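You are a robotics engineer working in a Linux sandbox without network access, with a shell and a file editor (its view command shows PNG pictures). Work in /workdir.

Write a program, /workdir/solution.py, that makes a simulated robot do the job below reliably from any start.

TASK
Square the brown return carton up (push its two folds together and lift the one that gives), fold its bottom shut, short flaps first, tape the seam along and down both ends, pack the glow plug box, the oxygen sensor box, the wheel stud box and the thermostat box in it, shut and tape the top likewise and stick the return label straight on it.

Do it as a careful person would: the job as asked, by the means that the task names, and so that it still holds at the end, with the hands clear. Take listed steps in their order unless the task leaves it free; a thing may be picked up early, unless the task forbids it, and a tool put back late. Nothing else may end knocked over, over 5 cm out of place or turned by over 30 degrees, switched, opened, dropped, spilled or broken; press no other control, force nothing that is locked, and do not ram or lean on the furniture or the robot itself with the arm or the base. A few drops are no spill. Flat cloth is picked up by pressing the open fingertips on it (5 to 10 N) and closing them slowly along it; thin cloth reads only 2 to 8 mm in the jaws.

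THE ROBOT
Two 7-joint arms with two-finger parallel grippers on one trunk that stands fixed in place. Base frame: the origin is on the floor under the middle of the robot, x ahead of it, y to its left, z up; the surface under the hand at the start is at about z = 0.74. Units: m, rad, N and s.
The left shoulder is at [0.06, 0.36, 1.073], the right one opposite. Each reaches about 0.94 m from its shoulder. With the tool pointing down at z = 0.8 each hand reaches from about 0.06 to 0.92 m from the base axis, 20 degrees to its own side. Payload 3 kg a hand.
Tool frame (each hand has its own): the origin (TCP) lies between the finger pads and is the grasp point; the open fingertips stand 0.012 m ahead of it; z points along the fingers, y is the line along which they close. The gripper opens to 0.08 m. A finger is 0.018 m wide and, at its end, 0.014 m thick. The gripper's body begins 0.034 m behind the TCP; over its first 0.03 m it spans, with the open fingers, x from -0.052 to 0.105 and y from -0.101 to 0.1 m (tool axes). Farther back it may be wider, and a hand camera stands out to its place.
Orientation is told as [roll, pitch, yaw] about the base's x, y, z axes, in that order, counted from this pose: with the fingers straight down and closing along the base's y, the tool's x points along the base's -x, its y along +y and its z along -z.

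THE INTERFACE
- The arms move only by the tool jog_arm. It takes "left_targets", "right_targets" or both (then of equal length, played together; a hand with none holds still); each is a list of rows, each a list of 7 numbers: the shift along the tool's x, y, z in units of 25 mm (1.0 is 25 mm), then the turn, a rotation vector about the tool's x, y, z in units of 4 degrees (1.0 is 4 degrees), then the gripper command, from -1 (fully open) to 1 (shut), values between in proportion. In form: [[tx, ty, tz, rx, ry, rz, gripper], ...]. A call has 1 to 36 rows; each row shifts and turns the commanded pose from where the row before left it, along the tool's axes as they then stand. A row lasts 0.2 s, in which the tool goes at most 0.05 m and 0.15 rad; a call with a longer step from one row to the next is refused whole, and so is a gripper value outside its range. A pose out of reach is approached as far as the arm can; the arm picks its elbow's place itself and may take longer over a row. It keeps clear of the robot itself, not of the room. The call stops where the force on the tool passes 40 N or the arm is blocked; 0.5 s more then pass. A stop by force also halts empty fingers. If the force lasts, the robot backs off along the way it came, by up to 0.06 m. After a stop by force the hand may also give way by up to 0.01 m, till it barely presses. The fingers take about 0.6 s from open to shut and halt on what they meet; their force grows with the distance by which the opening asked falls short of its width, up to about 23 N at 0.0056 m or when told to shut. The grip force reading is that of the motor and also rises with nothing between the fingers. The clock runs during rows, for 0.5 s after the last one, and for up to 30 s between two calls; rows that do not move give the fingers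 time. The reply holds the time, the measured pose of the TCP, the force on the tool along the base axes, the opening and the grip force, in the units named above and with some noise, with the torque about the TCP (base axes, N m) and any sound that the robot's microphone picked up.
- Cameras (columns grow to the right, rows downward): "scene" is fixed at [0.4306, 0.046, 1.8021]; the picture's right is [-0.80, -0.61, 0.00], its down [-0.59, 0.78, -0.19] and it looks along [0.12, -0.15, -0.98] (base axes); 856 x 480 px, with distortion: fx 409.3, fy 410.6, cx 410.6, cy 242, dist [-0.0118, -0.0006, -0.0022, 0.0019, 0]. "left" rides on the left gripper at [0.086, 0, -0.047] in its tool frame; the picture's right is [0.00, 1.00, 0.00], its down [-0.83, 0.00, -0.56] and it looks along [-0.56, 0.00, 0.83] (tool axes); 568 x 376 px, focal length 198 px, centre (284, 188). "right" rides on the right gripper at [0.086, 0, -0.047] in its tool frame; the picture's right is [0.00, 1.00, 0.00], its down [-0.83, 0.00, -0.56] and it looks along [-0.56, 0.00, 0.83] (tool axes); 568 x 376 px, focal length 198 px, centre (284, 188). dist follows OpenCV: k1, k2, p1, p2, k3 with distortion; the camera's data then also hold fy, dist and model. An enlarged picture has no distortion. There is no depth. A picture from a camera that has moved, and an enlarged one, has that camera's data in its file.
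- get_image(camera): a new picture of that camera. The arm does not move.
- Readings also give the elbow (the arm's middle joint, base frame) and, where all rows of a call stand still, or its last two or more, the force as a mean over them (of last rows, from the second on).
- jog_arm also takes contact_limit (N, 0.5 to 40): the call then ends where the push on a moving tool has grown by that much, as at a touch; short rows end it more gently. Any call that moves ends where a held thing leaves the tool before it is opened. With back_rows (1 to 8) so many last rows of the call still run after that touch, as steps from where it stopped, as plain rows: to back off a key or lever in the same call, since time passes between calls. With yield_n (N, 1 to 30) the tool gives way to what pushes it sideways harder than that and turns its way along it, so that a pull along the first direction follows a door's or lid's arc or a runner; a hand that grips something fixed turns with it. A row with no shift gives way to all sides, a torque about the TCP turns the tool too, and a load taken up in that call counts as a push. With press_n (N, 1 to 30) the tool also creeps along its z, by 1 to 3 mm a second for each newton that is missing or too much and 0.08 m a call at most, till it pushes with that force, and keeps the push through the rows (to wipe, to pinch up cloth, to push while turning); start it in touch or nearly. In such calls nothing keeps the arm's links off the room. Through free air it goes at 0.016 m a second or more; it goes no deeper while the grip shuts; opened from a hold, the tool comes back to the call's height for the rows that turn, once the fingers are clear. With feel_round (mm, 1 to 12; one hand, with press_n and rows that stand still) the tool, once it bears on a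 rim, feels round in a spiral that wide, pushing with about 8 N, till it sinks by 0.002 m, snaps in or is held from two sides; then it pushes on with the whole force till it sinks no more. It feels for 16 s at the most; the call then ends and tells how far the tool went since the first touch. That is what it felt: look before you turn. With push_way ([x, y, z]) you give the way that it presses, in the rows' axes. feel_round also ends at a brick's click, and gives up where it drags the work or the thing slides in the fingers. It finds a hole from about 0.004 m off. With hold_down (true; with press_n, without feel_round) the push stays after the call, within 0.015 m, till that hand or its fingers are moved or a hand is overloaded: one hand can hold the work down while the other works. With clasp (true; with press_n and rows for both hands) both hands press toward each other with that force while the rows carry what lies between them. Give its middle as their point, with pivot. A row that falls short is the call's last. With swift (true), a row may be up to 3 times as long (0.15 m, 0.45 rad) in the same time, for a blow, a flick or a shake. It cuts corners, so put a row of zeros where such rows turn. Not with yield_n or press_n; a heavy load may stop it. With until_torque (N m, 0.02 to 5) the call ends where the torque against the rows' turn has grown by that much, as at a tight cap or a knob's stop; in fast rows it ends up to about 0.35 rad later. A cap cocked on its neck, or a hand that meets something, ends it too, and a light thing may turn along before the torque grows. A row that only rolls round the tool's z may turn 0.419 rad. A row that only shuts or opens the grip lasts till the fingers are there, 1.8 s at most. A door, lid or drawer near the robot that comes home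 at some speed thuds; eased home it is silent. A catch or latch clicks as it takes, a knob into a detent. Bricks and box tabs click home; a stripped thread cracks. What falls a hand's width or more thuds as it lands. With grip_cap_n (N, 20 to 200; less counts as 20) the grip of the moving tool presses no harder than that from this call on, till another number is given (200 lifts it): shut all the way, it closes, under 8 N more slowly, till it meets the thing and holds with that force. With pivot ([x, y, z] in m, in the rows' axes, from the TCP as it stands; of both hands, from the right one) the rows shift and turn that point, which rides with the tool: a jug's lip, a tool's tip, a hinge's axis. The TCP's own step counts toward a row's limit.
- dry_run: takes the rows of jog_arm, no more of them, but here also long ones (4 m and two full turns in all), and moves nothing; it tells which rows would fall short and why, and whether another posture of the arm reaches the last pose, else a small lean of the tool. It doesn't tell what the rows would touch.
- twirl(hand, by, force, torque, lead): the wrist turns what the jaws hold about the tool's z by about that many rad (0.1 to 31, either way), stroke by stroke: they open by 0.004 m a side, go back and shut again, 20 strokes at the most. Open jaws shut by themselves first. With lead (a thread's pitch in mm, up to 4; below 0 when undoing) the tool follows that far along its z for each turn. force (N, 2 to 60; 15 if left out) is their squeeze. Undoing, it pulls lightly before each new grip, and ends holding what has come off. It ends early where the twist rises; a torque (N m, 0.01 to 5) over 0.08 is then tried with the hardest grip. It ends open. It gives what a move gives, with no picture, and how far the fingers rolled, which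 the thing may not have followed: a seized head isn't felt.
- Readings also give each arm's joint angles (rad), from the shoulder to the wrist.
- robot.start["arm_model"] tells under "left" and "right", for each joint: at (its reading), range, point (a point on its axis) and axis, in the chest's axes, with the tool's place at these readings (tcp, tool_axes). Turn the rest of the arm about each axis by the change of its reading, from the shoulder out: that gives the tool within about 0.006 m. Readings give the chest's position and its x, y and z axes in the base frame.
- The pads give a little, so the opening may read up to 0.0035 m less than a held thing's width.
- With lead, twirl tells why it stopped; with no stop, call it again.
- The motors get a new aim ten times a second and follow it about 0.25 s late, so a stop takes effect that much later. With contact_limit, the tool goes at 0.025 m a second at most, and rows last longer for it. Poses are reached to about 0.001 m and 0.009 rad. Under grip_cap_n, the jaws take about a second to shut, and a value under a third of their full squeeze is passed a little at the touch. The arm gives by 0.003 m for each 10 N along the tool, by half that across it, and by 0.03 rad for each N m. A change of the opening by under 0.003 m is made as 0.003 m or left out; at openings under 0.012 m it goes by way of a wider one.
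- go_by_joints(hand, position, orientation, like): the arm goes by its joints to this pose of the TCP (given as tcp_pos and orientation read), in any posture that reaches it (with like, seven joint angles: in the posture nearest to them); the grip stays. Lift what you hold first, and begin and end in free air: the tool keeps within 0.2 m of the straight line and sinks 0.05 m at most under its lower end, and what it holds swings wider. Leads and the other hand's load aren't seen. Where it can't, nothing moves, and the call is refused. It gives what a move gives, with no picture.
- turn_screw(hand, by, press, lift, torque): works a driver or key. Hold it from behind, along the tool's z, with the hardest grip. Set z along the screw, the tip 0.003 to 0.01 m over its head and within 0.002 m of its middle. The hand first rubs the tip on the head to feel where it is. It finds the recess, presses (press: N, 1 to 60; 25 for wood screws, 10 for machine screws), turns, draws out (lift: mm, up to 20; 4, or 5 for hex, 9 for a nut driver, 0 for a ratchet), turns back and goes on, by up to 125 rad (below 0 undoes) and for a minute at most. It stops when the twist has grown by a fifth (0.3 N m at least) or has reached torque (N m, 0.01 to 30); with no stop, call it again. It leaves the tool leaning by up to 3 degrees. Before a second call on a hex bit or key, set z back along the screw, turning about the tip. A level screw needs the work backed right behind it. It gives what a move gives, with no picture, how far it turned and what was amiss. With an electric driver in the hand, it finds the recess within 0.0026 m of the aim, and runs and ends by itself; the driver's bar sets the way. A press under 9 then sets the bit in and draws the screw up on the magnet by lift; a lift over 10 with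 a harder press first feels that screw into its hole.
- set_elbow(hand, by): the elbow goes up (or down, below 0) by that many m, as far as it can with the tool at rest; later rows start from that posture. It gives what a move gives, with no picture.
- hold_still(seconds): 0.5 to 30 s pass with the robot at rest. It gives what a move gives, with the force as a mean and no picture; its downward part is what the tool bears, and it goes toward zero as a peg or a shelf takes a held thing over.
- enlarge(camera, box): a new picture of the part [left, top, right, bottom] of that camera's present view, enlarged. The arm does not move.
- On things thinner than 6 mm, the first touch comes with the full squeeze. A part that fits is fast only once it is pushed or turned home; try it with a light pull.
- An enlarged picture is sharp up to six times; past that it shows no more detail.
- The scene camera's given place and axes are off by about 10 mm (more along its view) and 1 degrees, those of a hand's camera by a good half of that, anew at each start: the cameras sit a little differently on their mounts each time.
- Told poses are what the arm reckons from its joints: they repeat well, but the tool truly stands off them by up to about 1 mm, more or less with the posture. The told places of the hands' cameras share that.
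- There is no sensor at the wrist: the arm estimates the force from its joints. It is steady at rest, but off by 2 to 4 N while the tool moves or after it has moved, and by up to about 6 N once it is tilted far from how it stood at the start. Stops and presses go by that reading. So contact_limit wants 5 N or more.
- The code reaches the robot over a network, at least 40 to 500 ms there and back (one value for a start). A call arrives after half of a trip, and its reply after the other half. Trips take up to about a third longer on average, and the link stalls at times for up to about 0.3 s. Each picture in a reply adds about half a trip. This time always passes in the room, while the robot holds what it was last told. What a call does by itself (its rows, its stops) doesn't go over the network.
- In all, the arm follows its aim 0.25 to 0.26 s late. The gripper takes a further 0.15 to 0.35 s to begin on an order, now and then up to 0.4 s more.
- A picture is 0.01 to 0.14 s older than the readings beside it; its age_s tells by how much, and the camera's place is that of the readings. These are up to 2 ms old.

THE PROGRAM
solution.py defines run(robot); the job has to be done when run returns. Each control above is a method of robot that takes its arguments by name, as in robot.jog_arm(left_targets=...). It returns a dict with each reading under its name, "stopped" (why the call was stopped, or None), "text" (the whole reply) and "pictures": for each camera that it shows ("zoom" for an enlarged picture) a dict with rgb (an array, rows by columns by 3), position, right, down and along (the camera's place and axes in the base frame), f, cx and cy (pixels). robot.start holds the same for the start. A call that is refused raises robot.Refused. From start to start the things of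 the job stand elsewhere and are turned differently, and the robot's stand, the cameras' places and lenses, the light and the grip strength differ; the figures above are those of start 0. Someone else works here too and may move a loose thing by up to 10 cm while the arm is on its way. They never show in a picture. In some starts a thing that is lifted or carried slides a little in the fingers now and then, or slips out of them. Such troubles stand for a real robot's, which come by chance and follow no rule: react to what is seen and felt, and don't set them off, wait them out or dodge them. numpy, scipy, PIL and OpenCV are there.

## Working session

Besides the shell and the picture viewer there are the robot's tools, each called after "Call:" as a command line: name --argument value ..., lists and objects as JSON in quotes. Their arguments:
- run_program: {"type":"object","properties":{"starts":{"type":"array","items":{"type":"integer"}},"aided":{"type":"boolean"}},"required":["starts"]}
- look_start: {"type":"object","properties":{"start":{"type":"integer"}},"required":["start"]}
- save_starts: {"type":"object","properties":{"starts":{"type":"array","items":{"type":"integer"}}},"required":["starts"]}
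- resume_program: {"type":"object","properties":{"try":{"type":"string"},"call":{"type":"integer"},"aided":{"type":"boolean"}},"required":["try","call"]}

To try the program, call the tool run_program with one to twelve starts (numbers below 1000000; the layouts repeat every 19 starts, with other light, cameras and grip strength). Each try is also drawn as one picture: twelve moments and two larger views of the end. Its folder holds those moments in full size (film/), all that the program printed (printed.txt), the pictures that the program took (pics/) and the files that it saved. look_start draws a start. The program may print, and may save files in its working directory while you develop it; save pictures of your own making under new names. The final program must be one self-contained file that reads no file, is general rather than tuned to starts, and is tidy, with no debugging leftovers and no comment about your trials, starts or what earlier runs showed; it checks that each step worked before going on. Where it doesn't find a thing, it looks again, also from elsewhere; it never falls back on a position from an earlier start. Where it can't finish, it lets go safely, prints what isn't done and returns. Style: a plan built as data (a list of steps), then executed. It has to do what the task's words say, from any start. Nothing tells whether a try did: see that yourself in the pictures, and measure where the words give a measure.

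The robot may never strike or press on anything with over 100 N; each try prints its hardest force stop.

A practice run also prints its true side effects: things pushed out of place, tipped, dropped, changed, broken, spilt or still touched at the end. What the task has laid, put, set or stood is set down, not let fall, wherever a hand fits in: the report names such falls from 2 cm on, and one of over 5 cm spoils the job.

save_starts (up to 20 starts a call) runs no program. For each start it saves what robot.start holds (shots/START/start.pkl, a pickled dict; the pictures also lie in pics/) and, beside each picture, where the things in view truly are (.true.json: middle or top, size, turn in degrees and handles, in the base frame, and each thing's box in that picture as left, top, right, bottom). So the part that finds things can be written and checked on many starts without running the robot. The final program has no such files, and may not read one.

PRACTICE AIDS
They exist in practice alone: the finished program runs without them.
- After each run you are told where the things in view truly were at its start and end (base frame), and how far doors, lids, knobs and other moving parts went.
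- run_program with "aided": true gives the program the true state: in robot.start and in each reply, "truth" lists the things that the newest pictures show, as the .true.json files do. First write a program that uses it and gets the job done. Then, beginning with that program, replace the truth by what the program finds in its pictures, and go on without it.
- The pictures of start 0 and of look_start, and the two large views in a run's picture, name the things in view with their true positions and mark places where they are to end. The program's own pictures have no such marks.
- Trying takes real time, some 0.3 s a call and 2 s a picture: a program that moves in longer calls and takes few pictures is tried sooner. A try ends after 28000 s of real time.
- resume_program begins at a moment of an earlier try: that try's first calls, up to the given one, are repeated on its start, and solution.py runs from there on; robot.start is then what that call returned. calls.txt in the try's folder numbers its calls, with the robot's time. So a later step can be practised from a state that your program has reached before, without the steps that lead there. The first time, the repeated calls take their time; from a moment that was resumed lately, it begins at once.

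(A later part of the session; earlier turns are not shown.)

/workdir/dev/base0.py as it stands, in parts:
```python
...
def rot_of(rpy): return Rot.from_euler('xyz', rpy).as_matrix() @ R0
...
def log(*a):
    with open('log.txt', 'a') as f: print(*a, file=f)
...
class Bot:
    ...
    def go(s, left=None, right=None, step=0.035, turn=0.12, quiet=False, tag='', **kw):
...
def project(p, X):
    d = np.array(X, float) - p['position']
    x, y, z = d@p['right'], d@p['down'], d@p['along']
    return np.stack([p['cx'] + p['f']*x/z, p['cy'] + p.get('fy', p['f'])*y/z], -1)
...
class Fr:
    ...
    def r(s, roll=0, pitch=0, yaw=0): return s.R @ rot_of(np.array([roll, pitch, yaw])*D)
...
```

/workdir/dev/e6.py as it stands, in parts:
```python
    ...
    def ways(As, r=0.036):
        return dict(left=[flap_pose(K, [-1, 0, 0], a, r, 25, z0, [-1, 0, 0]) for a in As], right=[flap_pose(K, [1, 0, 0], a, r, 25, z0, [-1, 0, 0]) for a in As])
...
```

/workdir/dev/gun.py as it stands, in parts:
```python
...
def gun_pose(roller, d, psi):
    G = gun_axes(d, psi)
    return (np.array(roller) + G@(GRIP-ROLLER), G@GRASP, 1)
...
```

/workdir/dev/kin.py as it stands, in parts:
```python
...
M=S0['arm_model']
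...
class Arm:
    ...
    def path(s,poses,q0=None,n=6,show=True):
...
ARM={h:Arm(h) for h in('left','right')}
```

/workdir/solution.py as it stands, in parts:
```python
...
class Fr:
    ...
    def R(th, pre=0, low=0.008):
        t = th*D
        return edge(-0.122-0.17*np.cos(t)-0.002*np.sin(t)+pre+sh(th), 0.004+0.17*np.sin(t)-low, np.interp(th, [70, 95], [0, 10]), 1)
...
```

```bash
cd /workdir; ./dev/L | cut -c1-200 | sed 's/ root=.*//; s/gap=0.0221//' ; ./dev/M 3 600 a1 a2 a3
```

```text
#2  x=5 z=228 psi=10 F=[-3.3,2.3,-7.0] Ty=0.10 e=[-0.2,-0.7,0.3] ay=0.3  
#3  x=5 z=202 psi=10 F=[-3.3,1.9,-6.0] Ty=0.07 e=[0.2,-0.5,0.9] ay=0.3  
threshold
#4  x=5 z=200 psi=10 F=[0.3,-1.1,-0.8] Ty=-0.04 e=[-0.0,-0.2,0.6] ay=0.2  
#5  x=5 z=200 psi=10 F=[-0.6,-1.5,-0.1] Ty=-0.10 e=[0.2,-0.4,0.2] ay=0.2  
#6  x=5 z=198 psi=10 F=[-0.8,-1.4,1.9] Ty=-0.11 e=[0.2,-0.3,1.2] ay=0.2  
#7  x=5 z=198 psi=10 F=[-0.9,-1.4,5.8] Ty=-0.13 e=[-0.0,-0.2,1.7] ay=0.2  ['heard: rip']
cut
#8  x=-5 z=211 psi=10 F=[-0.0,-0.2,-1.4] Ty=0.20 e=[-0.0,-0.6,0.1] ay=0.2  
#9  x=-5 z=218 psi=-10 F=[-1.6,-0.9,-1.5] Ty=-0.16 e=[-0.7,-0.7,1.1] ay=-0.3  
#10  x=-5 z=228 psi=-30 F=[0.9,0.1,-1.1] Ty=-0.15 e=[0.4,-0.5,0.0] ay=-0.1  
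#11  x=-20 z=228 psi=-40 F=[-0.5,0.7,-0.8] Ty=-0.19 e=[0.0,0.1,0.3] ay=-0.1  
#12  x=-35 z=234 psi=-50 F=[-1.1,-1.3,-2.5] Ty=-0.21 e=[0.2,-0.1,0.6] ay=-0.1  
#13  x=-50 z=239 psi=-55 F=[-1.7,-0.0,-1.9] Ty=-0.24 e=[-0.7,0.1,0.5] ay=0.1  
#14  x=-70 z=239 psi=-55 F=[-0.1,1.1,-2.3] Ty=-0.13 e=[0.4,0.4,0.6] ay=-0.0  
#15  x=-100 z=239 psi=-55 F=[-1.4,0.1,-2.2] Ty=-0.09 e=[-0.9,0.3,0.4] ay=0.0  ['heard: snap']
offset
#18  x=-40 z=239 psi=10 F=[-0.2,-0.3,-0.3] Ty=-0.05 e=[-0.2,-1.3,1.1] ay=0.3  
#19  x=-40 z=202 psi=10 F=[1.0,-1.4,-1.4] Ty=0.11 e=[0.1,-0.6,1.2] ay=0.3  
#20  x=-40 z=196 psi=10 F=[-0.1,-0.8,11.2] Ty=-0.07 e=[-0.5,-0.2,4.7] ay=0.2  
#21  x=-40 z=200 psi=10 F=[-0.7,0.3,-1.0] Ty=-0.12 e=[-0.4,-0.3,0.7] ay=0.3  
#22 y0.025 x=-40 z=196 psi=10 F=[0.6,1.2,10.5] Ty=-0.01 e=[-0.4,-0.9,4.7] ay=0.2  
#23  x=-40 z=200 psi=10 F=[1.3,-0.7,-0.3] Ty=-0.01 e=[-0.3,-1.0,0.5] ay=0.4  
#24 y0.02 x=-40 z=196 psi=10 F=[0.2,-1.8,8.4] Ty=-0.02 e=[-0.0,-0.4,4.5] ay=0.2  
#25  x=-40 z=200 psi=10 F=[0.1,-0.9,-1.8] Ty=0.08 e=[-0.0,-0.4,0.6] ay=0.3  
#26 y0.016 x=-40 z=196 psi=10 F=[-0.4,-1.3,6.1] Ty=-0.14 e=[-0.3,-0.8,4.3] ay=0.2  
#27  x=-40 z=200 psi=10 F=[0.2,0.1,-0.8] Ty=-0.03 e=[-0.3,-1.1,0.5] ay=0.3  
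#28 y0.012 x=-40 z=196 psi=10 F=[-1.0,-1.0,8.4] Ty=-0.01 e=[0.6,-0.8,4.6] ay=0.3  ['heard: rip']
lean
#29  x=-80 z=239 psi=10 F=[-1.0,-0.3,0.6] Ty=0.12 e=[-0.0,-1.3,2.0] ay=0.3  
#30  x=-90 z=239 psi=75 F=[-1.1,-1.3,-0.6] Ty=0.23 e=[0.0,0.0,0.0] ay=0.0  ["right hand out of reach,approached as far as the arm can: row 27 (row 27: the arm would meet the robot's body; sh
#31  x=-90 z=218 psi=75 F=[-1.2,-1.4,-0.5] Ty=0.22 e=[0.0,0.0,0.0] ay=0.0  ["right hand out of reach,approached as far as the arm can: row 1 (row 1: the arm would meet the robot's body; shor
#32  x=-90 z=202 psi=75 F=[-1.2,-1.4,-0.6] Ty=0.22 e=[0.0,0.0,0.0] ay=0.0  ["right hand out of reach,approached as far as the arm can: row 1 (row 1: the arm would meet the robot's body; shor
#33  x=-90 z=198 psi=75 F=[1.6,-0.6,-3.3] Ty=0.30 e=[11.9,-0.8,44.2] ay=4.2  
#34  x=-90 z=196 psi=75 F=[1.7,-0.5,-3.2] Ty=0.31 e=[11.9,-0.8,46.2] ay=4.2  
#35  x=-90 z=194 psi=75 F=[2.1,-0.8,-4.2] Ty=0.21 e=[12.0,-0.8,48.1] ay=4.1  
#36  x=-90 z=190 psi=75 F=[2.1,-0.8,-4.2] Ty=0.21 e=[12.0,-0.8,51.1] ay=4.2  
#37  x=-90 z=218 psi=60 F=[-0.9,-0.1,0.0] Ty=0.17 e=[16.4,-1.1,49.0] ay=4.1  
#38  x=-90 z=202 psi=60 F=[-1.5,0.0,-2.0] Ty=0.09 e=[16.1,-1.5,49.4] ay=4.0  
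#39  x=-90 z=198 psi=60 F=[-0.5,-0.5,-1.3] Ty=0.15 e=[15.0,-1.2,49.9] ay=4.0  
#40  x=-90 z=196 psi=60 F=[-0.1,-1.1,-0.7] Ty=0.19 e=[15.2,-0.9,50.2] ay=4.0  
#41  x=-90 z=194 psi=60 F=[-0.4,1.4,1.6] Ty=0.18 e=[15.1,-1.5,50.0] ay=4.0  
#42  x=-90 z=190 psi=60 F=[-0.5,0.2,-2.1] Ty=0.04 e=[15.2,-0.9,49.8] ay=4.0  
#43  x=-90 z=218 psi=45 F=[0.2,-2.2,-1.1] Ty=0.22 e=[19.5,-0.5,46.5] ay=4.1  
#44  x=-90 z=202 psi=45 F=[0.5,-1.1,-0.1] Ty=0.16 e=[17.7,-0.9,47.0] ay=4.4  
#45  x=-90 z=198 psi=45 F=[0.5,-1.3,-0.2] Ty=0.27 e=[17.6,-0.2,47.1] ay=4.4  
#46  x=-90 z=196 psi=45 F=[0.3,-1.0,-0.3] Ty=-0.01 e=[17.8,-0.7,46.9] ay=4.4  
#47  x=-90 z=194 psi=45 F=[1.0,-0.1,0.5] Ty=0.15 e=[18.1,-0.4,47.2] ay=4.4  
#48  x=-90 z=190 psi=45 F=[0.9,-0.9,-0.7] Ty=0.18 e=[17.0,-1.1,47.0] ay=4.4  
#49  x=-90 z=239 psi=45 F=[0.8,-1.6,-2.3] Ty=0.15 e=[20.2,-1.0,46.6] ay=4.4  
#50  x=-90 z=239 psi=10 F=[0.2,-0.5,0.0] Ty=0.17 e=[21.9,-0.2,38.8] ay=4.0  
#51  x=-80 z=258 psi=0 F=[-2.1,0.0,0.2] Ty=-0.10 e=[23.7,-0.3,35.8] ay=4.0  ['heard: snap']
#52  x=200 z=248 psi=0 F=[1.5,0.3,-0.6] Ty=0.01 e=[21.2,0.8,15.7] ay=4.4  
wall
#55 hold l e=[-0.5,-1.5,4.2] a=0.4 F=[-3.0,0.7,7.1] gap=0.0799
#56  x=150 z=156 psi=0 F=[-0.0,-1.0,-1.3] Ty=-0.10 e=[15.4,0.6,20.0] ay=4.4  
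#57  x=136 z=156 psi=0 F=[-0.9,1.6,0.6] Ty=0.12 e=[15.3,0.7,20.8] ay=4.4  
#58  x=133 z=156 psi=0 F=[0.6,0.8,0.1] Ty=-0.02 e=[16.2,0.7,21.2] ay=4.2  
#59  x=130 z=156 psi=0 F=[2.9,-0.2,-0.2] Ty=-0.42 e=[16.4,0.2,21.6] ay=3.4  
#60  x=127 z=156 psi=0 F=[3.3,-0.3,1.4] Ty=-0.57 e=[17.2,-0.1,21.8] ay=3.2  
#61  x=150 z=156 psi=0 F=[-1.5,-0.3,-0.8] Ty=-0.02 e=[15.1,0.1,19.3] ay=4.4  
#62  x=150 z=156 psi=-30 F=[-1.0,0.5,1.1] Ty=0.06 e=[12.2,1.2,13.1] ay=4.1  
#63  x=136 z=156 psi=-30 F=[1.1,-1.1,-1.4] Ty=-0.14 e=[12.5,0.6,13.5] ay=4.0  
#64  x=133 z=156 psi=-30 F=[0.1,-0.2,-1.3] Ty=0.01 e=[12.7,1.2,14.2] ay=4.0  
#65  x=130 z=156 psi=-30 F=[4.1,0.5,-0.5] Ty=-0.36 e=[13.6,0.9,15.0] ay=3.4  
#66  x=127 z=156 psi=-30 F=[3.5,-0.4,-0.3] Ty=-0.71 e=[14.6,0.4,15.6] ay=3.0  ['heard: rip']
#67  x=127 z=146 psi=-30 F=[6.0,-0.2,0.0] Ty=-0.86 e=[13.8,0.6,15.3] ay=3.3  
#68  x=127 z=136 psi=-30 F=[2.6,0.8,-0.3] Ty=-0.61 e=[13.4,0.5,15.4] ay=3.3  
#69  x=127 z=126 psi=-30 F=[4.7,0.6,-0.5] Ty=-0.66 e=[13.1,1.1,15.5] ay=3.2 gap=0.0224 ['heard: rip']
#70  x=127 z=116 psi=-30 F=[4.9,2.1,-0.4] Ty=-0.71 e=[12.3,0.4,15.9] ay=3.2 gap=0.0224 
#71  x=127 z=106 psi=-30 F=[5.4,0.8,-0.7] Ty=-0.54 e=[11.5,0.8,15.5] ay=3.2 gap=0.0224 
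#72  x=127 z=96 psi=-30 F=[3.7,1.1,-0.5] Ty=-0.62 e=[11.1,0.9,15.4] ay=3.1 gap=0.0224 
#73  x=127 z=166 psi=-30 F=[-0.2,0.8,0.0] Ty=-0.27 e=[14.0,1.5,14.5] ay=4.2 gap=0.0224 
#74  x=127 z=176 psi=-30 F=[0.4,0.3,-1.4] Ty=-0.12 e=[14.7,1.4,15.0] ay=4.3 gap=0.0224 
#75  x=160 z=176 psi=-30 F=[-2.0,0.6,-1.3] Ty=-0.27 e=[14.1,1.6,11.6] ay=4.4 gap=0.0224 
#76   S a3 
```

View /workdir/view/a.png

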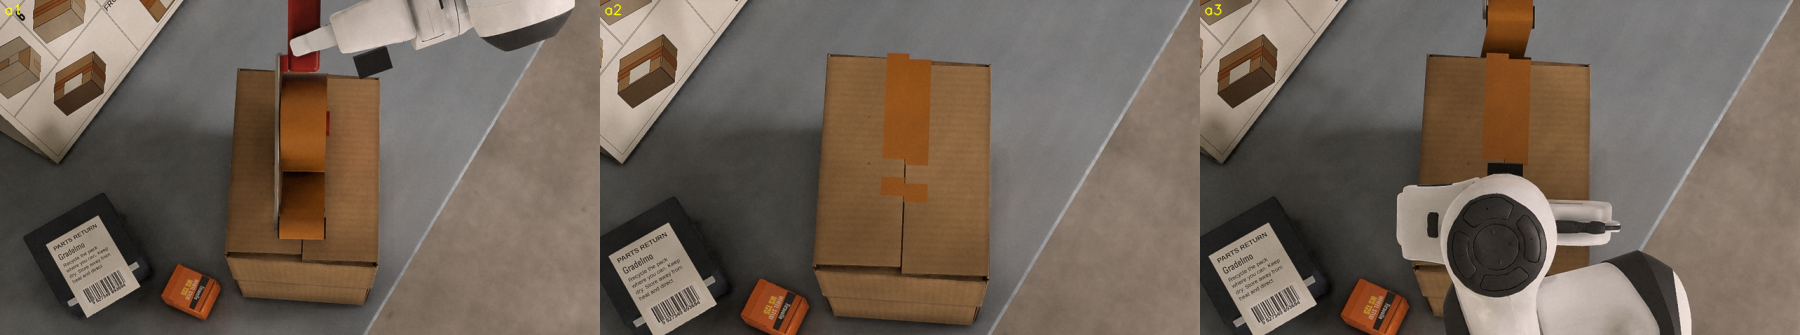

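```bash
cd /workdir
grep -E "^#3[0-3] " runs/027_start12/log.txt | cut -c60-420; cat dev/layouts.py; sed -n 1,60p dev/kin.py
```

```text
.0,0.0] ay=0.0 gap=0.0221 ["right hand out of reach,approached as far as the arm can: row 27 (row 27: the arm would meet the robot's body; short by 0.008 m and 0.035 rad)"]
.0,0.0] ay=0.0 gap=0.0221 ["right hand out of reach,approached as far as the arm can: row 1 (row 1: the arm would meet the robot's body; short by 0.006 m and 0.017 rad)"]
.0,0.0] ay=0.0 gap=0.0221 ["right hand out of reach,approached as far as the arm can: row 1 (row 1: the arm would meet the robot's body; short by 0.008 m and 0.017 rad)"]
0.8,44.2] ay=4.2 gap=0.0221 
import json,glob,numpy as np,cv2,pickle
rows=[]
tiles=[]
for s in range(19):
    T={}
    for f in glob.glob(f'/workdir/shots/{s}/pics/*.true.json'):
        for t in json.load(open(f))['things']: T[t['name']]=t
    c=T['brown return carton']; g=T.get('red tape gun'); fd=T.get('label feeder')
    print(s,'carton',c['centre'][:2],c['yaw'],'gun',g and (g['centre'][:2],g['yaw'],g['handles'][0][:2]),'feeder',fd and (fd['centre'][:2],fd['yaw']), [n for n in T if 'carton' not in n and n not in ('red tape gun','label feeder','return label','glow plug box','oxygen sensor box','wheel stud box','thermostat box')])
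    im=np.full((330,400,3),255,np.uint8)
    def P(x,y): return (int((0.55-y)*280),int((1.2-x)*280))
    def rect(cx,cy,sx,sy,yaw,col):
        a=np.radians(yaw); R=np.array([[np.cos(a),-np.sin(a)],[np.sin(a),np.cos(a)]])
        pts=[P(*(np.array([cx,cy])+R@np.array([i*sx/2,j*sy/2]))) for i,j in((1,1),(1,-1),(-1,-1),(-1,1))]
        cv2.polylines(im,[np.array(pts)],True,col,1)
    a=np.radians(c['yaw']+90); o=np.array(c['centre'][:2])+np.array([np.sin(a),-np.cos(a)])*0.085
    rect(*o,0.272,0.41,c['yaw']+90,(0,80,160))
    for n,col in(('glow plug box',(0,160,0)),('oxygen sensor box',(255,0,0)),('wheel stud box',(0,140,255)),('thermostat box',(0,200,200)),('label feeder',(0,0,0)),('red tape gun',(0,0,255))):
        if n in T: rect(*T[n]['centre'][:2],*T[n]['size'][:2],T[n]['yaw'],col)
    for y in(0.36,-0.36): cv2.circle(im,P(0.06,y),4,(0,0,0),-1)
    for x in (0.4,0.6,0.8): cv2.line(im,P(x,0.55),P(x,0.5),(0,0,0))
    cv2.putText(im,str(s),(5,20),0,0.6,(0,0,0)); cv2.rectangle(im,(0,0),(399,329),(200,200,200))
    tiles.append(im)
tiles.append(np.full_like(im,255))
cv2.imwrite('/workdir/view/a.png',np.vstack([np.hstack(tiles[i:i+5]) for i in range(0,20,5)]))
import numpy as np, pickle, sys
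sys.path.insert(0,'/workdir/dev')
from base0 import *
S0=pickle.load(open('/workdir/shots/0/start.pkl','rb'))
M=S0['arm_model']
CH=np.array([0,0,1.0731])
def rod(a,t):
    K=np.array([[0,-a[2],a[1]],[a[2],0,-a[0]],[-a[1],a[0],0]])
    return np.eye(3)+np.sin(t)*K+(1-np.cos(t))*K@K
class Arm:
    def __init__(s,h):
        m=M[h]; s.at=np.array(m['at']); s.ax=np.array(m['axis']); s.ax/=np.linalg.norm(s.ax,axis=1)[:,None]
        s.pt=np.array(m['point'])+CH; s.rng=np.array(m['range']); s.tcp=np.array(m['tcp'])+CH; s.R=Rot.from_matrix(np.array(m['tool_axes']).T).as_matrix()
    def fk(s,q):
        R=np.eye(3); t=np.zeros(3); A=[];P=[]
        for i in range(7):
            a=R@s.ax[i]; p=R@s.pt[i]+t; A.append(a); P.append(p)
            Q=rod(a,q[i]-s.at[i]); R=Q@R; t=Q@(t-p)+p
        return R@s.tcp+t, R@s.R, np.array(A), np.array(P)
    def ik(s,p,R,q0,it=60,home=0.05):
        q=np.array(q0,float); mid=s.at
        for k in range(it):
            x,Q,A,P=s.fk(q)
            e=np.r_[p-x,0.3*Rot.from_matrix(R@Q.T).as_rotvec()]
            J=np.vstack([np.cross(A,x-P).T,0.3*A.T])
            Ji=J.T@np.linalg.inv(J@J.T+1e-5*np.eye(6))
            lo=q-s.rng[:,0]; hi=s.rng[:,1]-q
            g=np.maximum(0,0.4-lo)-np.maximum(0,0.4-hi)+home*(mid-q)*np.array([1,1,1,0,0,0,0])
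            dq=Ji@e+(np.eye(7)-Ji@J)@g*(0.5 if k<it-8 else 0)
            dq*=min(1,0.3/np.abs(dq).max()) if np.abs(dq).max()>0 else 1
            q=np.clip(q+dq,s.rng[:,0],s.rng[:,1])
        x,Q,A,P=s.fk(q)
        err=np.linalg.norm(p-x)+0.3*np.linalg.norm(Rot.from_matrix(R@Q.T).as_rotvec())
        return q,err,min((q-s.rng[:,0]).min(),(s.rng[:,1]-q).min()),P
    def path(s,poses,q0=None,n=6,show=True):
        q=s.at.copy() if q0 is None else np.array(q0); p0,R0_,_,_=s.fk(q); worst=0
        for w in poses:
            p,R=np.array(w[0],float),w[1]; rv=Rot.from_matrix(R0_.T@R).as_rotvec(); me=0
            for i in range(1,n+1):
                q,err,mar,P=s.ik(p0+(p-p0)*i/n,R0_@Rot.from_rotvec(rv*i/n).as_matrix(),q,it=14); me=max(me,err)
            worst=max(worst,me)
            if show: print(np.round(p,2),'q',np.round(q,2),'err %.3f margin %.2f'%(me,mar),'elbow',np.round(P[3],2),'wrist',np.round(P[4],2))
            p0,R0_=p,R
        return q,worst
ARM={h:Arm(h) for h in('left','right')}
```

```bash
cd /workdir; python3 dev/layouts.py | cut -c1-150
```

```text
0 carton [0.6, -0.165] -90.0 gun ([0.613, -0.588], 5.0, [0.522, -0.613]) feeder ([0.731, 0.095], -90.0) []
1 carton [0.7, -0.065] -90.0 gun ([0.714, -0.488], 5.0, [0.622, -0.513]) feeder None []
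2 carton [0.501, -0.104] -84.0 gun None feeder ([0.716, 0.109], -97.0) ['leaflet']
3 carton [0.626, -0.242] -102.0 gun None feeder ([0.663, 0.042], -74.0) []
4 carton [0.552, -0.264] -87.0 gun None feeder ([0.747, 0.01], -74.0) []
5 carton [0.683, -0.201] -89.0 gun None feeder ([0.752, 0.127], -117.0) []
6 carton [0.404, -0.193] -87.0 gun ([0.463, -0.588], 5.0, [0.372, -0.613]) feeder ([0.581, 0.095], -90.0) ['water pump box', 'leaflet']
7 carton [0.631, -0.091] -91.0 gun None feeder ([0.656, 0.126], -69.0) ['water pump box']
8 carton [0.742, -0.166] -93.0 gun None feeder ([0.9, 0.039], -105.0) []
9 carton [0.6, -0.115] -90.0 gun None feeder ([0.731, 0.145], -90.0) []
10 carton [0.69, -0.203] -74.0 gun None feeder ([0.856, 0.094], -88.0) []
11 carton [0.448, -0.119] -76.0 gun ([0.633, -0.507], 32.0, [0.563, -0.571]) feeder ([0.712, 0.07], -118.0) ['leaflet']
12 carton [0.596, -0.26] -98.0 gun None feeder ([0.815, -0.007], -116.0) []
13 carton [0.702, -0.158] -113.0 gun None feeder ([0.877, 0.108], -86.0) []
14 carton [0.567, -0.111] -81.0 gun ([0.691, -0.468], 24.0, [0.613, -0.522]) feeder None []Traceback (most recent call last):
  File "/workdir/dev/layouts.py", line 8, in <module>
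    c=T['brown return carton']; g=T.get('red tape gun'); fd=T.get('label feeder')
      ~^^^^^^^^^^^^^^^^^^^^^^^
KeyError: 'brown return carton'
```

View /workdir/view/a.png

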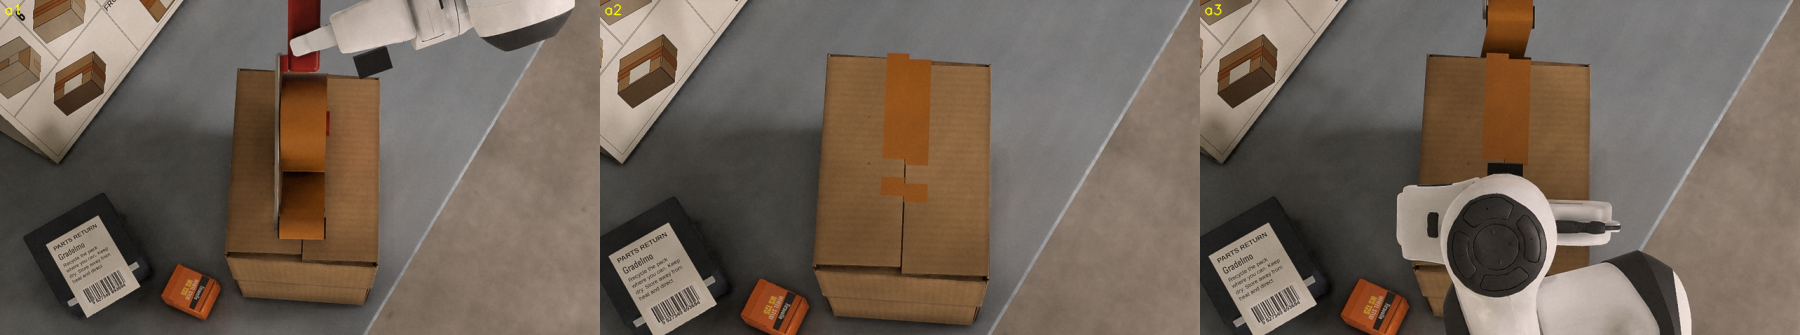

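```bash
cd /workdir; cat dev/ortho.py | head -30; cat > dev/layouts.py <<'EOF'
import json,glob,numpy as np,cv2,pickle,sys
sys.path.insert(0,'/workdir/dev')
from ortho import ortho
tiles=[]; res=0.0036
for s in range(19):
    T={}
    for f in glob.glob(f'/workdir/shots/{s}/pics/*.true.json'):
        for t in json.load(open(f))['things']: T[t['name']]=t
    p=pickle.load(open(f'/workdir/shots/{s}/start.pkl','rb'))['pictures']['scene']
    W,H=390,260
    u,v=np.meshgrid(np.arange(W),np.arange(H)); X=np.stack([1.15-v*res,0.55-u*res,np.full(u.shape,0.74)],-1)
    d=X-p['position']; x=d@p['right']/(d@p['along']); y=d@p['down']/(d@p['along'])
    im=cv2.remap(p['rgb'][:,:,::-1],(p['cx']+p['f']*x).astype('f4'),(p['cy']+p.get('fy',p['f'])*y).astype('f4'),cv2.INTER_LINEAR)
    im=np.clip(im*1.5,0,255).astype(np.uint8).copy()
    def P(x,y): return (int((0.55-y)/res),int((1.15-x)/res))
    for x in (0.4,0.6,0.8):
        for y in (0.2,0,-0.2,-0.4,-0.6): cv2.circle(im,P(x,y),2,(255,0,255),-1)
    cv2.putText(im,str(s),(5,20),0,0.7,(0,255,255),2)
    tiles.append(im)
tiles.append(np.full_like(im,255))
cv2.imwrite('/workdir/view/a.png',np.vstack([np.hstack(tiles[i:i+5]) for i in range(0,20,5)]))
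EOF
python3 dev/layouts.py
```

```text
import numpy as np, cv2, pickle, sys
sys.path.insert(0,'/workdir/dev')
from base0 import project
def ortho(p, o, ex, ey, W, H, res, grid=0.01):
    u,v=np.meshgrid((np.arange(W)-W/2)*res,(np.arange(H)-H/2)*res)
    X=np.array(o)+u[...,None]*np.array(ex)+v[...,None]*np.array(ey)
    m=project(p,X).astype(np.float32)
    im=cv2.remap(np.ascontiguousarray(p['rgb'][:,:,::-1]),m[...,0],m[...,1],cv2.INTER_CUBIC)
    im=np.clip(255*(im/255.)**0.7,0,255).astype(np.uint8)
    if grid:
        k=grid/res
        for i in range(-100,100):
            x=int(round(W/2+i*k)); y=int(round(H/2+i*k))
            big=i%5==0
            if 0<=x<W:
                cv2.line(im,(x,0),(x,14 if big else 6),(0,255,255))
                if big: cv2.putText(im,str(int(round(i*grid*1000))),(x-10,28),0,0.4,(0,255,255))
            if 0<=y<H:
                cv2.line(im,(0,y),(14 if big else 6,y),(0,255,255))
                if big: cv2.putText(im,str(int(round(-i*grid*1000))),(16,y+4),0,0.4,(0,255,255))
            for j in range(-100,100,5):
                yy=int(round(H/2+j*k))
                if big and 0<=x<W and 0<=yy<H: cv2.drawMarker(im,(x,yy),(0,255,255),cv2.MARKER_CROSS,5)
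    return im
```

View /workdir/view/a.png

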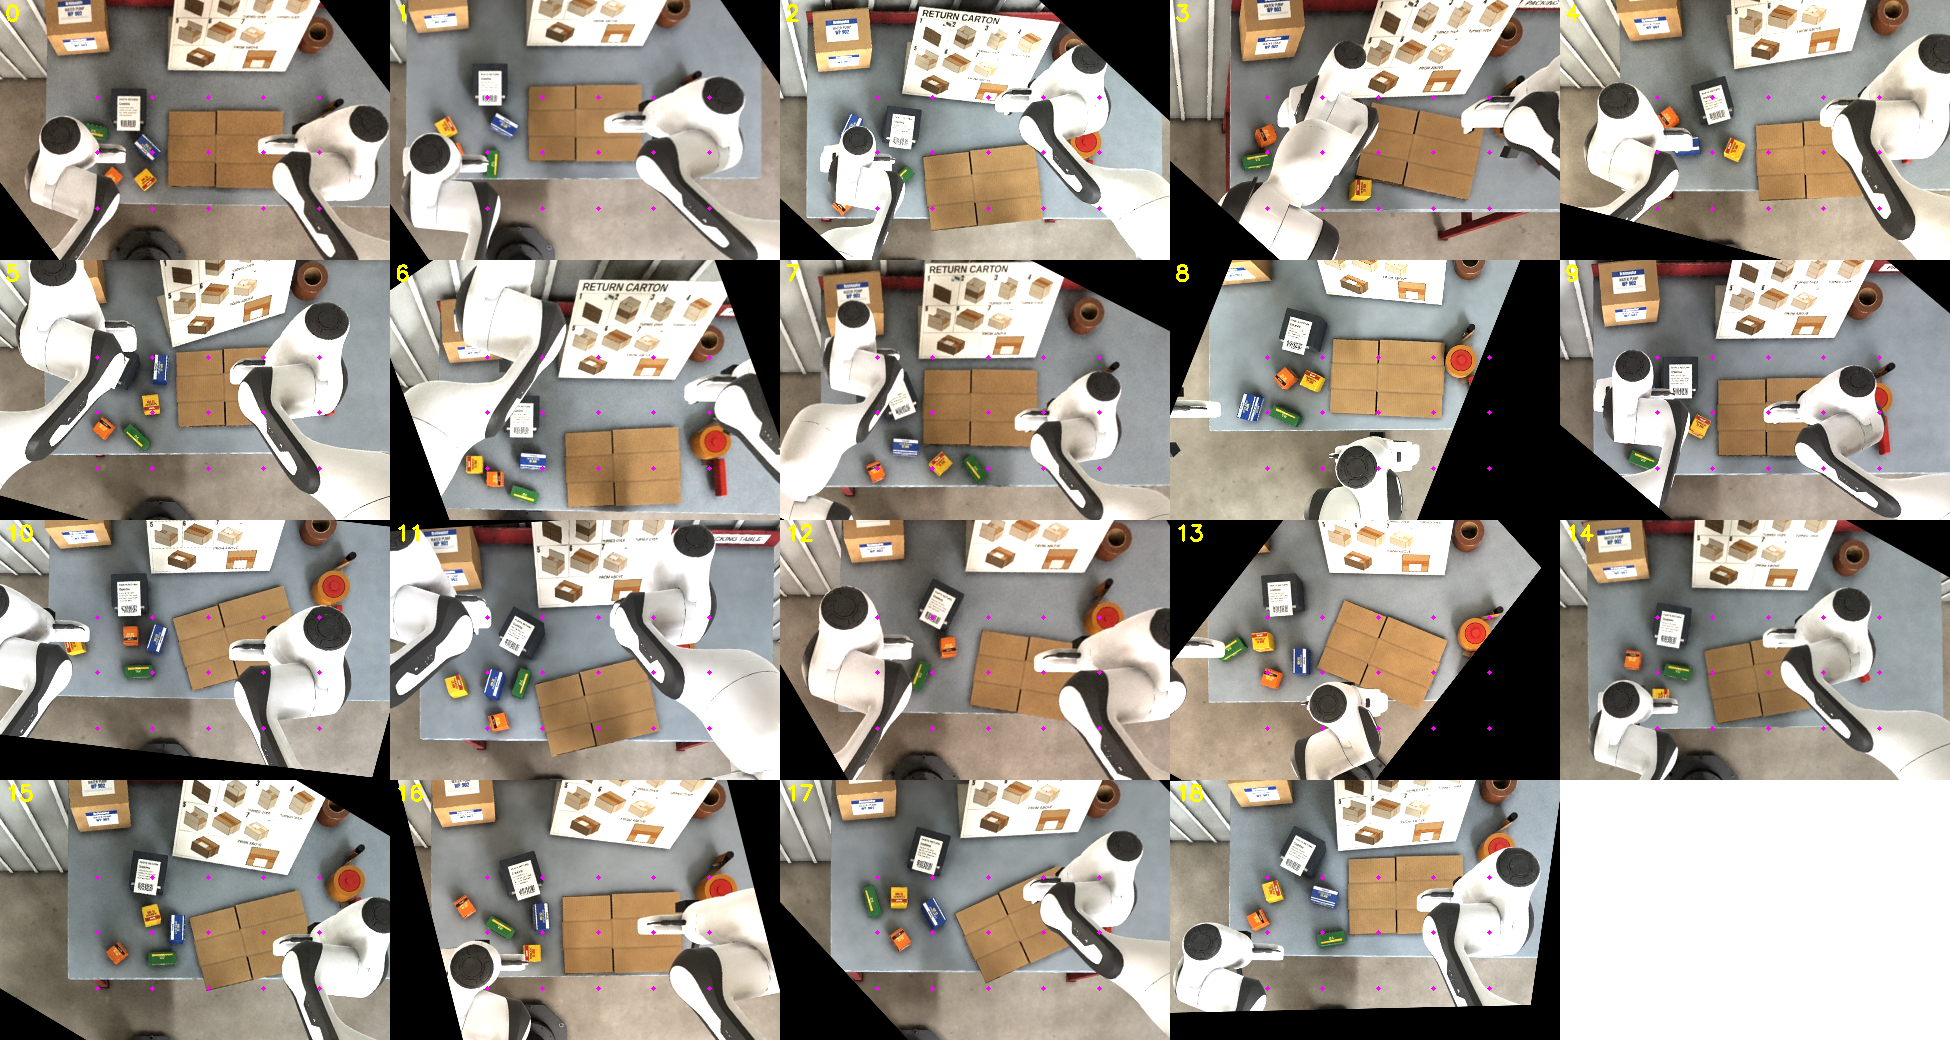

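```bash
cd /workdir/dev; cat >> base0.py <<'EOF'
def dry(b, **ways):
    keep = dict(b.cmd), dict(b.grip)
    rows = {h+'_targets': b.rows(h, w, [1]*len(w)) for h, w in ways.items()}
    b.cmd, b.grip = keep
    try: t = b.r.dry_run(**rows)['text']
    except Exception as e: t = 'REFUSED ' + str(e)
    b.n += 1
    return ' | '.join(l for l in t.split('\n') if not l.startswith(('t:', 'left_', 'right_', 'chest')))
EOF
cat > e11.py <<'EOF'
def tape_path(C, top):
    d = C.R[:, 1]; G = lambda y, z, psi: gun_pose(C.p(0, y, z), d, psi)
    return [G(-0.17, top+0.05, -30), G(-0.15, top-0.04, -55), G(-0.135, top, -55), G(-0.12, top+0.012, 10), G(0, top+0.012, 10), G(0.12, top+0.012, 10),
            G(0.14, top+0.01, 45), G(0.14, top, 72), G(0.135, top-0.045, 72), G(0.16, top+0.06, 45)]
def run(robot):
    b = Bot(robot)
    b.go(left=([0.3, 0.6, 1.2], rot_of([0, 0, 0])), right=([0.6, -0.55, 1.05], rot_of([0, -20*D, 15*D])))
    for a in (0, 12, 24):
      for xs in (0.52, 0.55, 0.58, 0.64):
        for ys in (-0.26, -0.2, -0.13):
            for top in (0.1885, 0.109):
                C = Fr([xs, ys], a*D)
                log(a, xs, ys, top, dry(b, right=tape_path(C, top))[:260])
EOF
cat base0.py gun.py e11.py > ../solution.py
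```

```text
(no output)
```

Call:
run_program --starts '[0]'

```text
start 0: the program ran to its end; ended at 39 s after 73 calls; force stops 0; side effects: none; picture: runs/028_start0/film.png
truly, at the start (base frame, m): brown return carton middle [0.6, -0.165, 0.742], turned -90.0 degrees; glow plug box middle [0.655, 0.221, 0.754], turned 79.0 degrees; brown return carton inside top [0.555, -0.165, 0.828], turned -90.0 degrees; oxygen sensor box middle [0.597, 0.029, 0.762], turned 47.0 degrees; wheel stud box middle [0.492, 0.152, 0.76], turned 50.0 degrees; thermostat box middle [0.486, 0.035, 0.765], turned 131.0 degrees; return label middle [0.705, 0.095, 0.815], turned -90.0 degrees; brown return carton back wall middle [0.6, -0.335, 0.752], turned to 178.0 degrees (shut 90.0, open 0.0); brown return carton back bottom flap middle [0.506, -0.335, 0.752], turned to 0.0 degrees (shut 90.0, open 0.0); brown return carton back top flap middle [0.694, -0.335, 0.752], turned to 0.0 degrees (shut 90.0, open 0.0); brown return carton front bottom flap middle [0.506, -0.165, 0.742], turned to 0.0 degrees (shut 90.0, open 0.0); label feeder middle [0.731, 0.095, 0.777], turned -90.0 degrees; brown return carton left wall middle [0.6, -0.13, 0.749], turned to 2.0 degrees (shut 90.0, open 0.0); red tape gun middle [0.613, -0.588, 0.769], turned 5.0 degrees; brown return carton left bottom flap middle [0.51, -0.13, 0.749], turned to 0.0 degrees (shut 90.0, open 0.0); brown return carton front top flap middle [0.694, -0.165, 0.742], turned to 0.0 degrees (shut 90.0, open 0.0)
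truly, at the end (base frame, m): brown return carton middle [0.6, -0.165, 0.742], turned -90.0 degrees; glow plug box middle [0.655, 0.221, 0.754], turned 79.0 degrees; brown return carton inside top [0.555, -0.165, 0.828], turned -90.0 degrees; oxygen sensor box middle [0.597, 0.029, 0.762], turned 47.0 degrees; wheel stud box middle [0.492, 0.152, 0.76], turned 50.0 degrees; thermostat box middle [0.486, 0.035, 0.765], turned 131.0 degrees; return label middle [0.705, 0.095, 0.815], turned -90.0 degrees; red tape gun middle [0.613, -0.588, 0.769], turned 5.0 degrees; brown return carton right wall middle [0.6, -0.37, 0.745], turned to 2.0 degrees (shut 90.0, open 0.0); brown return carton right top flap middle [0.69, -0.37, 0.745], turned to -0.0 degrees (shut 90.0, open 0.0); brown return carton back wall middle [0.6, -0.335, 0.752], turned to 178.0 degrees (shut 90.0, open 0.0); brown return carton back bottom flap middle [0.506, -0.335, 0.752], turned to 0.0 degrees (shut 90.0, open 0.0); brown return carton back top flap middle [0.694, -0.335, 0.752], turned to 0.0 degrees (shut 90.0, open 0.0)
truly, parts that move: brown return carton back wall turns from 90 (shut) to 0 (open) degrees: 178 at the start, 178 to 178 on the way, 178 at the end; brown return carton back bottom flap turns from 90 (shut) to 0 (open) degrees: 0 at the start, 0 to 0 on the way, 0 at the end; brown return carton back top flap turns from 90 (shut) to 0 (open) degrees: 0 at the start, 0 to 0 on the way, 0 at the end; brown return carton front bottom flap turns from 90 (shut) to 0 (open) degrees: 0 at the start, 0 to 0 on the way, 0 at the end; brown return carton left wall turns from 90 (shut) to 0 (open) degrees: 2 at the start, 2 to 2 on the way, 2 at the end; brown return carton left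 bottom flap turns from 90 (shut) to 0 (open) degrees: 0 at the start, 0 to 0 on the way, 0 at the end; brown return carton front top flap turns from 90 (shut) to 0 (open) degrees: 0 at the start, 0 to 0 on the way, 0 at the end; brown return carton right wall turns from 90 (shut) to 0 (open) degrees: 2 at the start, 2 to 2 on the way, 2 at the end
```

```bash
cd /workdir; ./dev/L | head -6 | cut -c1-300;  ./dev/L | tail -n +3 | sed -E 's/right hand//; s/the arm (would meet|is)//g; s/short by//g; s/dry run//' | cut -c1-150 | awk 'NR%2==0' | head -40
```

```text
#1  l e=[1.6,0.4,-0.3] a=0.0 F=[-0.8,0.3,-1.4] gap=0.08
#1  r e=[-0.2,-0.3,0.4] a=0.4 F=[0.2,-0.3,1.9] gap=0.08
0 0.52 -0.26 0.1885 every row is in reach
0 0.52 -0.26 0.109 every row is in reach
0 0.52 -0.2 0.1885 every row is in reach
0 0.52 -0.2 0.109 right hand would fall short: row 8, 9, 10 (row 8: joint 1 at its end (1 is at the shoulder); short by 0.099 m and 0.471 rad; another posture of the arm reaches the last pose)
0 0.52 -0.26 0.109 every row is in reach
0 0.52 -0.2 0.109  would fall short: row 8, 9, 10 (row 8: joint 1 at its end (1 is at the shoulder);  0.099 m and 0.471 rad; another posture of the ar
0 0.52 -0.13 0.109  would fall short: row 2, 7, 8, 9, 10 (row 2: joint 2, 5 at its end (1 is at the shoulder);  0.031 m and 0.087 rad; another posture
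0 0.55 -0.26 0.109  would fall short: row 8, 9, 10 (row 8: joint 1, 5 at its end (1 is at the shoulder);  0.032 m and 0.157 rad; another posture of th
0 0.55 -0.2 0.109  would fall short: row 8, 9, 10 (row 8: joint 1 at its end (1 is at the shoulder);  0.096 m and 0.454 rad; another posture of the ar
0 0.55 -0.13 0.109  would fall short: row 2, 3, 7, 8, 9, 10 (row 2: joint 2, 5 at its end (1 is at the shoulder);  0.038 m and 0.105 rad; another post
0 0.58 -0.26 0.109  would fall short: row 1, 2, 3, 4, 5, 6, 7, 8, 9, 10 (row 1: joint 2, 7 at its end (1 is at the shoulder);  0.005 m and 0.401 rad; 
0 0.58 -0.2 0.109  would fall short: row 8, 9, 10 (row 8: joint 1, 5 at its end (1 is at the shoulder);  0.087 m and 0.419 rad; another posture of the
0 0.58 -0.13 0.109  would fall short: row 2, 3, 7, 8, 9, 10 (row 2: joint 2, 5 at its end (1 is at the shoulder);  0.041 m and 0.105 rad; another post
0 0.64 -0.26 0.109  would fall short: row 4, 5, 6, 7, 8, 9, 10 (row 4: joint 6, 7 at its end (1 is at the shoulder);  0.158 m and 0.785 rad; another p
0 0.64 -0.2 0.109  would fall short: row 1, 2, 3, 4, 5, 6, 7, 8, 9, 10 (row 1: joint 6 at its end (1 is at the shoulder);  0.022 m and 0.838 rad; anot
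0 0.64 -0.13 0.109  would fall short: row 2, 3 (row 2: joint 2, 5 at its end (1 is at the shoulder);  0.04 m and 0.105 rad; another posture of the arm
12 0.52 -0.26 0.109  would fall short: row 8, 9 (row 8: joint 1, 5 at its end (1 is at the shoulder);  0.008 m and 0.035 rad; another posture of the a
12 0.52 -0.2 0.109  would fall short: row 4, 5, 6, 7, 8, 9, 10 (row 4: joint 6, 7 at its end (1 is at the shoulder);  0.134 m and 0.663 rad; another p
12 0.52 -0.13 0.109  would fall short: row 7, 8, 9, 10 (row 7: joint 1 at its end (1 is at the shoulder);  0.025 m and 0.105 rad; another posture of t
12 0.55 -0.26 0.109 every row is in reach
12 0.55 -0.2 0.109  would fall short: row 4, 5, 6, 7, 8, 9, 10 (row 4: joint 6, 7 at its end (1 is at the shoulder);  0.131 m and 0.646 rad; another p
12 0.55 -0.13 0.109  would fall short: row 1, 2, 3, 4, 5, 6, 7, 8, 9, 10 (row 1: joint 2, 7 at its end (1 is at the shoulder);  0.017 m and 0.401 rad;
12 0.58 -0.26 0.109  would fall short: row 9 (row 9: joint 1, 5 at its end (1 is at the shoulder);  0.023 m and 0.0 rad; another posture of the arm re
12 0.58 -0.2 0.109  would fall short: row 8, 9, 10 (row 8: joint 1, 5 at its end (1 is at the shoulder);  0.046 m and 0.227 rad; another posture of th
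12 0.58 -0.13 0.109  would fall short: row 1, 2, 3, 4, 5, 6, 7, 8, 9, 10 (row 1: joint 2, 7 at its end (1 is at the shoulder);  0.019 m and 0.401 rad;
12 0.64 -0.26 0.109  would fall short: row 9 (row 9: joint 1, 5 at its end (1 is at the shoulder);  0.01 m and 0.0 rad; another posture of the arm rea
12 0.64 -0.2 0.109  would fall short: row 8, 9, 10 (row 8: joint 1, 5 at its end (1 is at the shoulder);  0.041 m and 0.192 rad; another posture of th
12 0.64 -0.13 0.109  would fall short: row 1, 2, 3, 4, 5, 6, 7, 8, 9, 10 (row 1: joint 2, 7 at its end (1 is at the shoulder);  0.021 m and 0.367 rad;
24 0.52 -0.26 0.109  would fall short: row 4, 5, 6, 7, 8, 9, 10 (row 4: joint 6, 7 at its end (1 is at the shoulder);  0.028 m and 0.14 rad; another p
24 0.52 -0.2 0.109 every row is in reach
24 0.52 -0.13 0.109  would fall short: row 4, 5, 6, 7, 8, 9, 10 (row 4: joint 6, 7 at its end (1 is at the shoulder);  0.106 m and 0.524 rad; another 
24 0.55 -0.26 0.109  would fall short: row 4, 5, 6, 7, 8, 9, 10 (row 4: joint 6, 7 at its end (1 is at the shoulder);  0.02 m and 0.105 rad; another p
24 0.55 -0.2 0.109  would fall short: row 4, 5, 6, 7, 8, 9, 10 (row 4: joint 6, 7 at its end (1 is at the shoulder);  0.057 m and 0.279 rad; another p
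24 0.55 -0.13 0.109  would fall short: row 8, 9, 10 (row 8: joint 1, 5 at its end (1 is at the shoulder);  0.074 m and 0.349 rad; another posture of t
24 0.58 -0.26 0.109  would fall short: row 4, 5, 6, 7, 8, 9, 10 (row 4: joint 6, 7 at its end (1 is at the shoulder);  0.016 m and 0.087 rad; another 
24 0.58 -0.2 0.109  would fall short: row 4, 5, 6, 7, 8, 9, 10 (row 4: joint 6, 7 at its end (1 is at the shoulder);  0.048 m and 0.244 rad; another p
24 0.58 -0.13 0.109  would fall short: row 8, 9, 10 (row 8: joint 1, 5 at its end (1 is at the shoulder);  0.065 m and 0.297 rad; another posture of t
24 0.64 -0.26 0.109  would fall short: row 5, 6, 7, 8, 9, 10 (row 5: joint 6, 7 at its end (1 is at the shoulder);  0.111 m and 0.017 rad; another pos
24 0.64 -0.2 0.109  would fall short: row 4, 5, 6, 7, 8, 9, 10 (row 4: joint 6, 7 at its end (1 is at the shoulder);  0.02 m and 0.105 rad; another po
24 0.64 -0.13 0.109  would fall short: row 4, 5, 6, 7, 8, 9, 10 (row 4: joint 6, 7 at its end (1 is at the shoulder);  0.057 m and 0.279 rad; another 
```

```bash
cd /workdir; python3 -c "
import sys; sys.path.insert(0,'dev')
from kin import *
for h in ('left','right'):
    a=ARM[h]; print(h,'at',a.at); print(a.rng.T); print(np.round(a.ax,2).tolist()); print(np.round(a.pt,3).tolist())
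print(M['left'].keys(), M.keys())
"; grep -E "^#(10|12|18|22|25) " runs/024_start12/log.txt | sed 's/.*@@//' | cut -c1-200; grep -c "every row" runs/028_start0/log.txt; grep "every row" runs/028_start0/log.txt | cut -c1-24 | tr '\n' ';'
```

```text
left at [ 0.25674 -0.07959  0.08849  2.31623  0.00908  0.9046   0.33912]
[[-2.86234 -1.72788 -2.86234  0.10472 -2.86234 -0.57596 -3.64774]
 [ 2.86234  1.72788  2.86234  3.03687  2.86234  3.12414  2.07694]]
[[0.0, 0.0, -1.0], [0.25, 0.97, 0.0], [0.08, -0.02, -1.0], [0.34, 0.94, 0.01], [-0.74, 0.26, 0.62], [0.33, 0.94, 0.0], [-0.0, 0.0, 1.0]]
[[0.06, 0.36, 1.073], [0.06, 0.36, 1.073], [0.036, 0.366, 1.388], [0.113, 0.338, 1.395], [0.446, 0.22, 1.222], [0.446, 0.22, 1.222], [0.529, 0.191, 1.115]]
right at [ 1.90200e-02 -6.02100e-02  1.05000e-03  2.32809e+00  0.00000e+00
  8.73540e-01  2.00700e-02]
[[-2.86234 -1.72788 -2.86234  0.10472 -2.86234 -0.57596 -3.64774]
 [ 2.86234  1.72788  2.86234  3.03687  2.86234  3.12414  2.07694]]
[[0.0, 0.0, 1.0], [-0.02, 1.0, 0.0], [-0.06, -0.0, 1.0], [-0.02, 1.0, -0.0], [0.77, 0.02, -0.64], [-0.02, 1.0, -0.0], [0.0, -0.0, -1.0]]
[[0.06, -0.36, 1.073], [0.06, -0.36, 1.073], [0.041, -0.36, 1.388], [0.123, -0.359, 1.394], [0.471, -0.352, 1.21], [0.471, -0.352, 1.21], [0.559, -0.35, 1.103]]
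dict_keys(['at', 'range', 'point', 'axis', 'slides', 'tcp', 'tool_axes']) dict_keys(['left', 'right'])
 t=203.8 p=[0.7376,-0.4389,1.132] o=[0.6,69.9,-149.4] T=[0.07,-0.33,-0.44] gf=21.9 q=[-0.82,0.16,0.65,2.0,1.65,0.6,1.09]
 t=205.6 p=[0.7076,-0.3866,1.0682] o=[0.4,70.0,-149.7] T=[0.05,0.01,0.13] gf=21.8 q=[-0.77,0.15,0.68,2.14,1.92,0.57,0.82]
 t=211.5 p=[0.6928,-0.3625,1.0691] o=[2.9,69.9,-147.4] T=[-0.32,-0.1,-0.24] gf=22.3 q=[-0.75,0.09,0.7,2.2,2.0,0.56,0.78]
 t=215.0 p=[0.6898,-0.357,1.1278] o=[1.5,70.0,-148.7] T=[-0.38,-0.29,-0.39] gf=22.0 q=[-0.74,-0.03,0.69,2.19,1.88,0.58,1.0]
 t=218.9 p=[0.6429,-0.275,1.1328] o=[4.2,70.2,-146.0] T=[-0.79,-0.44,-0.15] gf=21.5 q=[-0.71,-0.23,0.81,2.33,2.09,0.54,0.97]
23
0 0.52 -0.26 0.1885 ever;0 0.52 -0.26 0.109 every;0 0.52 -0.2 0.1885 every;0 0.52 -0.13 0.1885 ever;0 0.55 -0.26 0.1885 ever;0 0.55 -0.2 0.1885 every;0 0.55 -0.13 0.1885 ever;0 0.58 -0.26 0.1885 ever;0 0.58 -0.2 0.1885 every;0 0.58 -0.13 0.1885 ever;12 0.52 -0.26 0.1885 eve;12 0.52 -0.2 0.1885 ever;12 0.52 -0.13 0.1885 eve;12 0.55 -0.26 0.1885 eve;12 0.55 -0.26 0.109 ever;12 0.55 -0.13 0.1885 eve;12 0.58 -0.26 0.1885 eve;12 0.64 -0.26 0.1885 eve;12 0.64 -0.2 0.1885 ever;24 0.52 -0.2 0.1885 ever;24 0.52 -0.2 0.109 every;24 0.58 -0.13 0.1885 eve;24 0.64 -0.13 0.1885 eve;
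```

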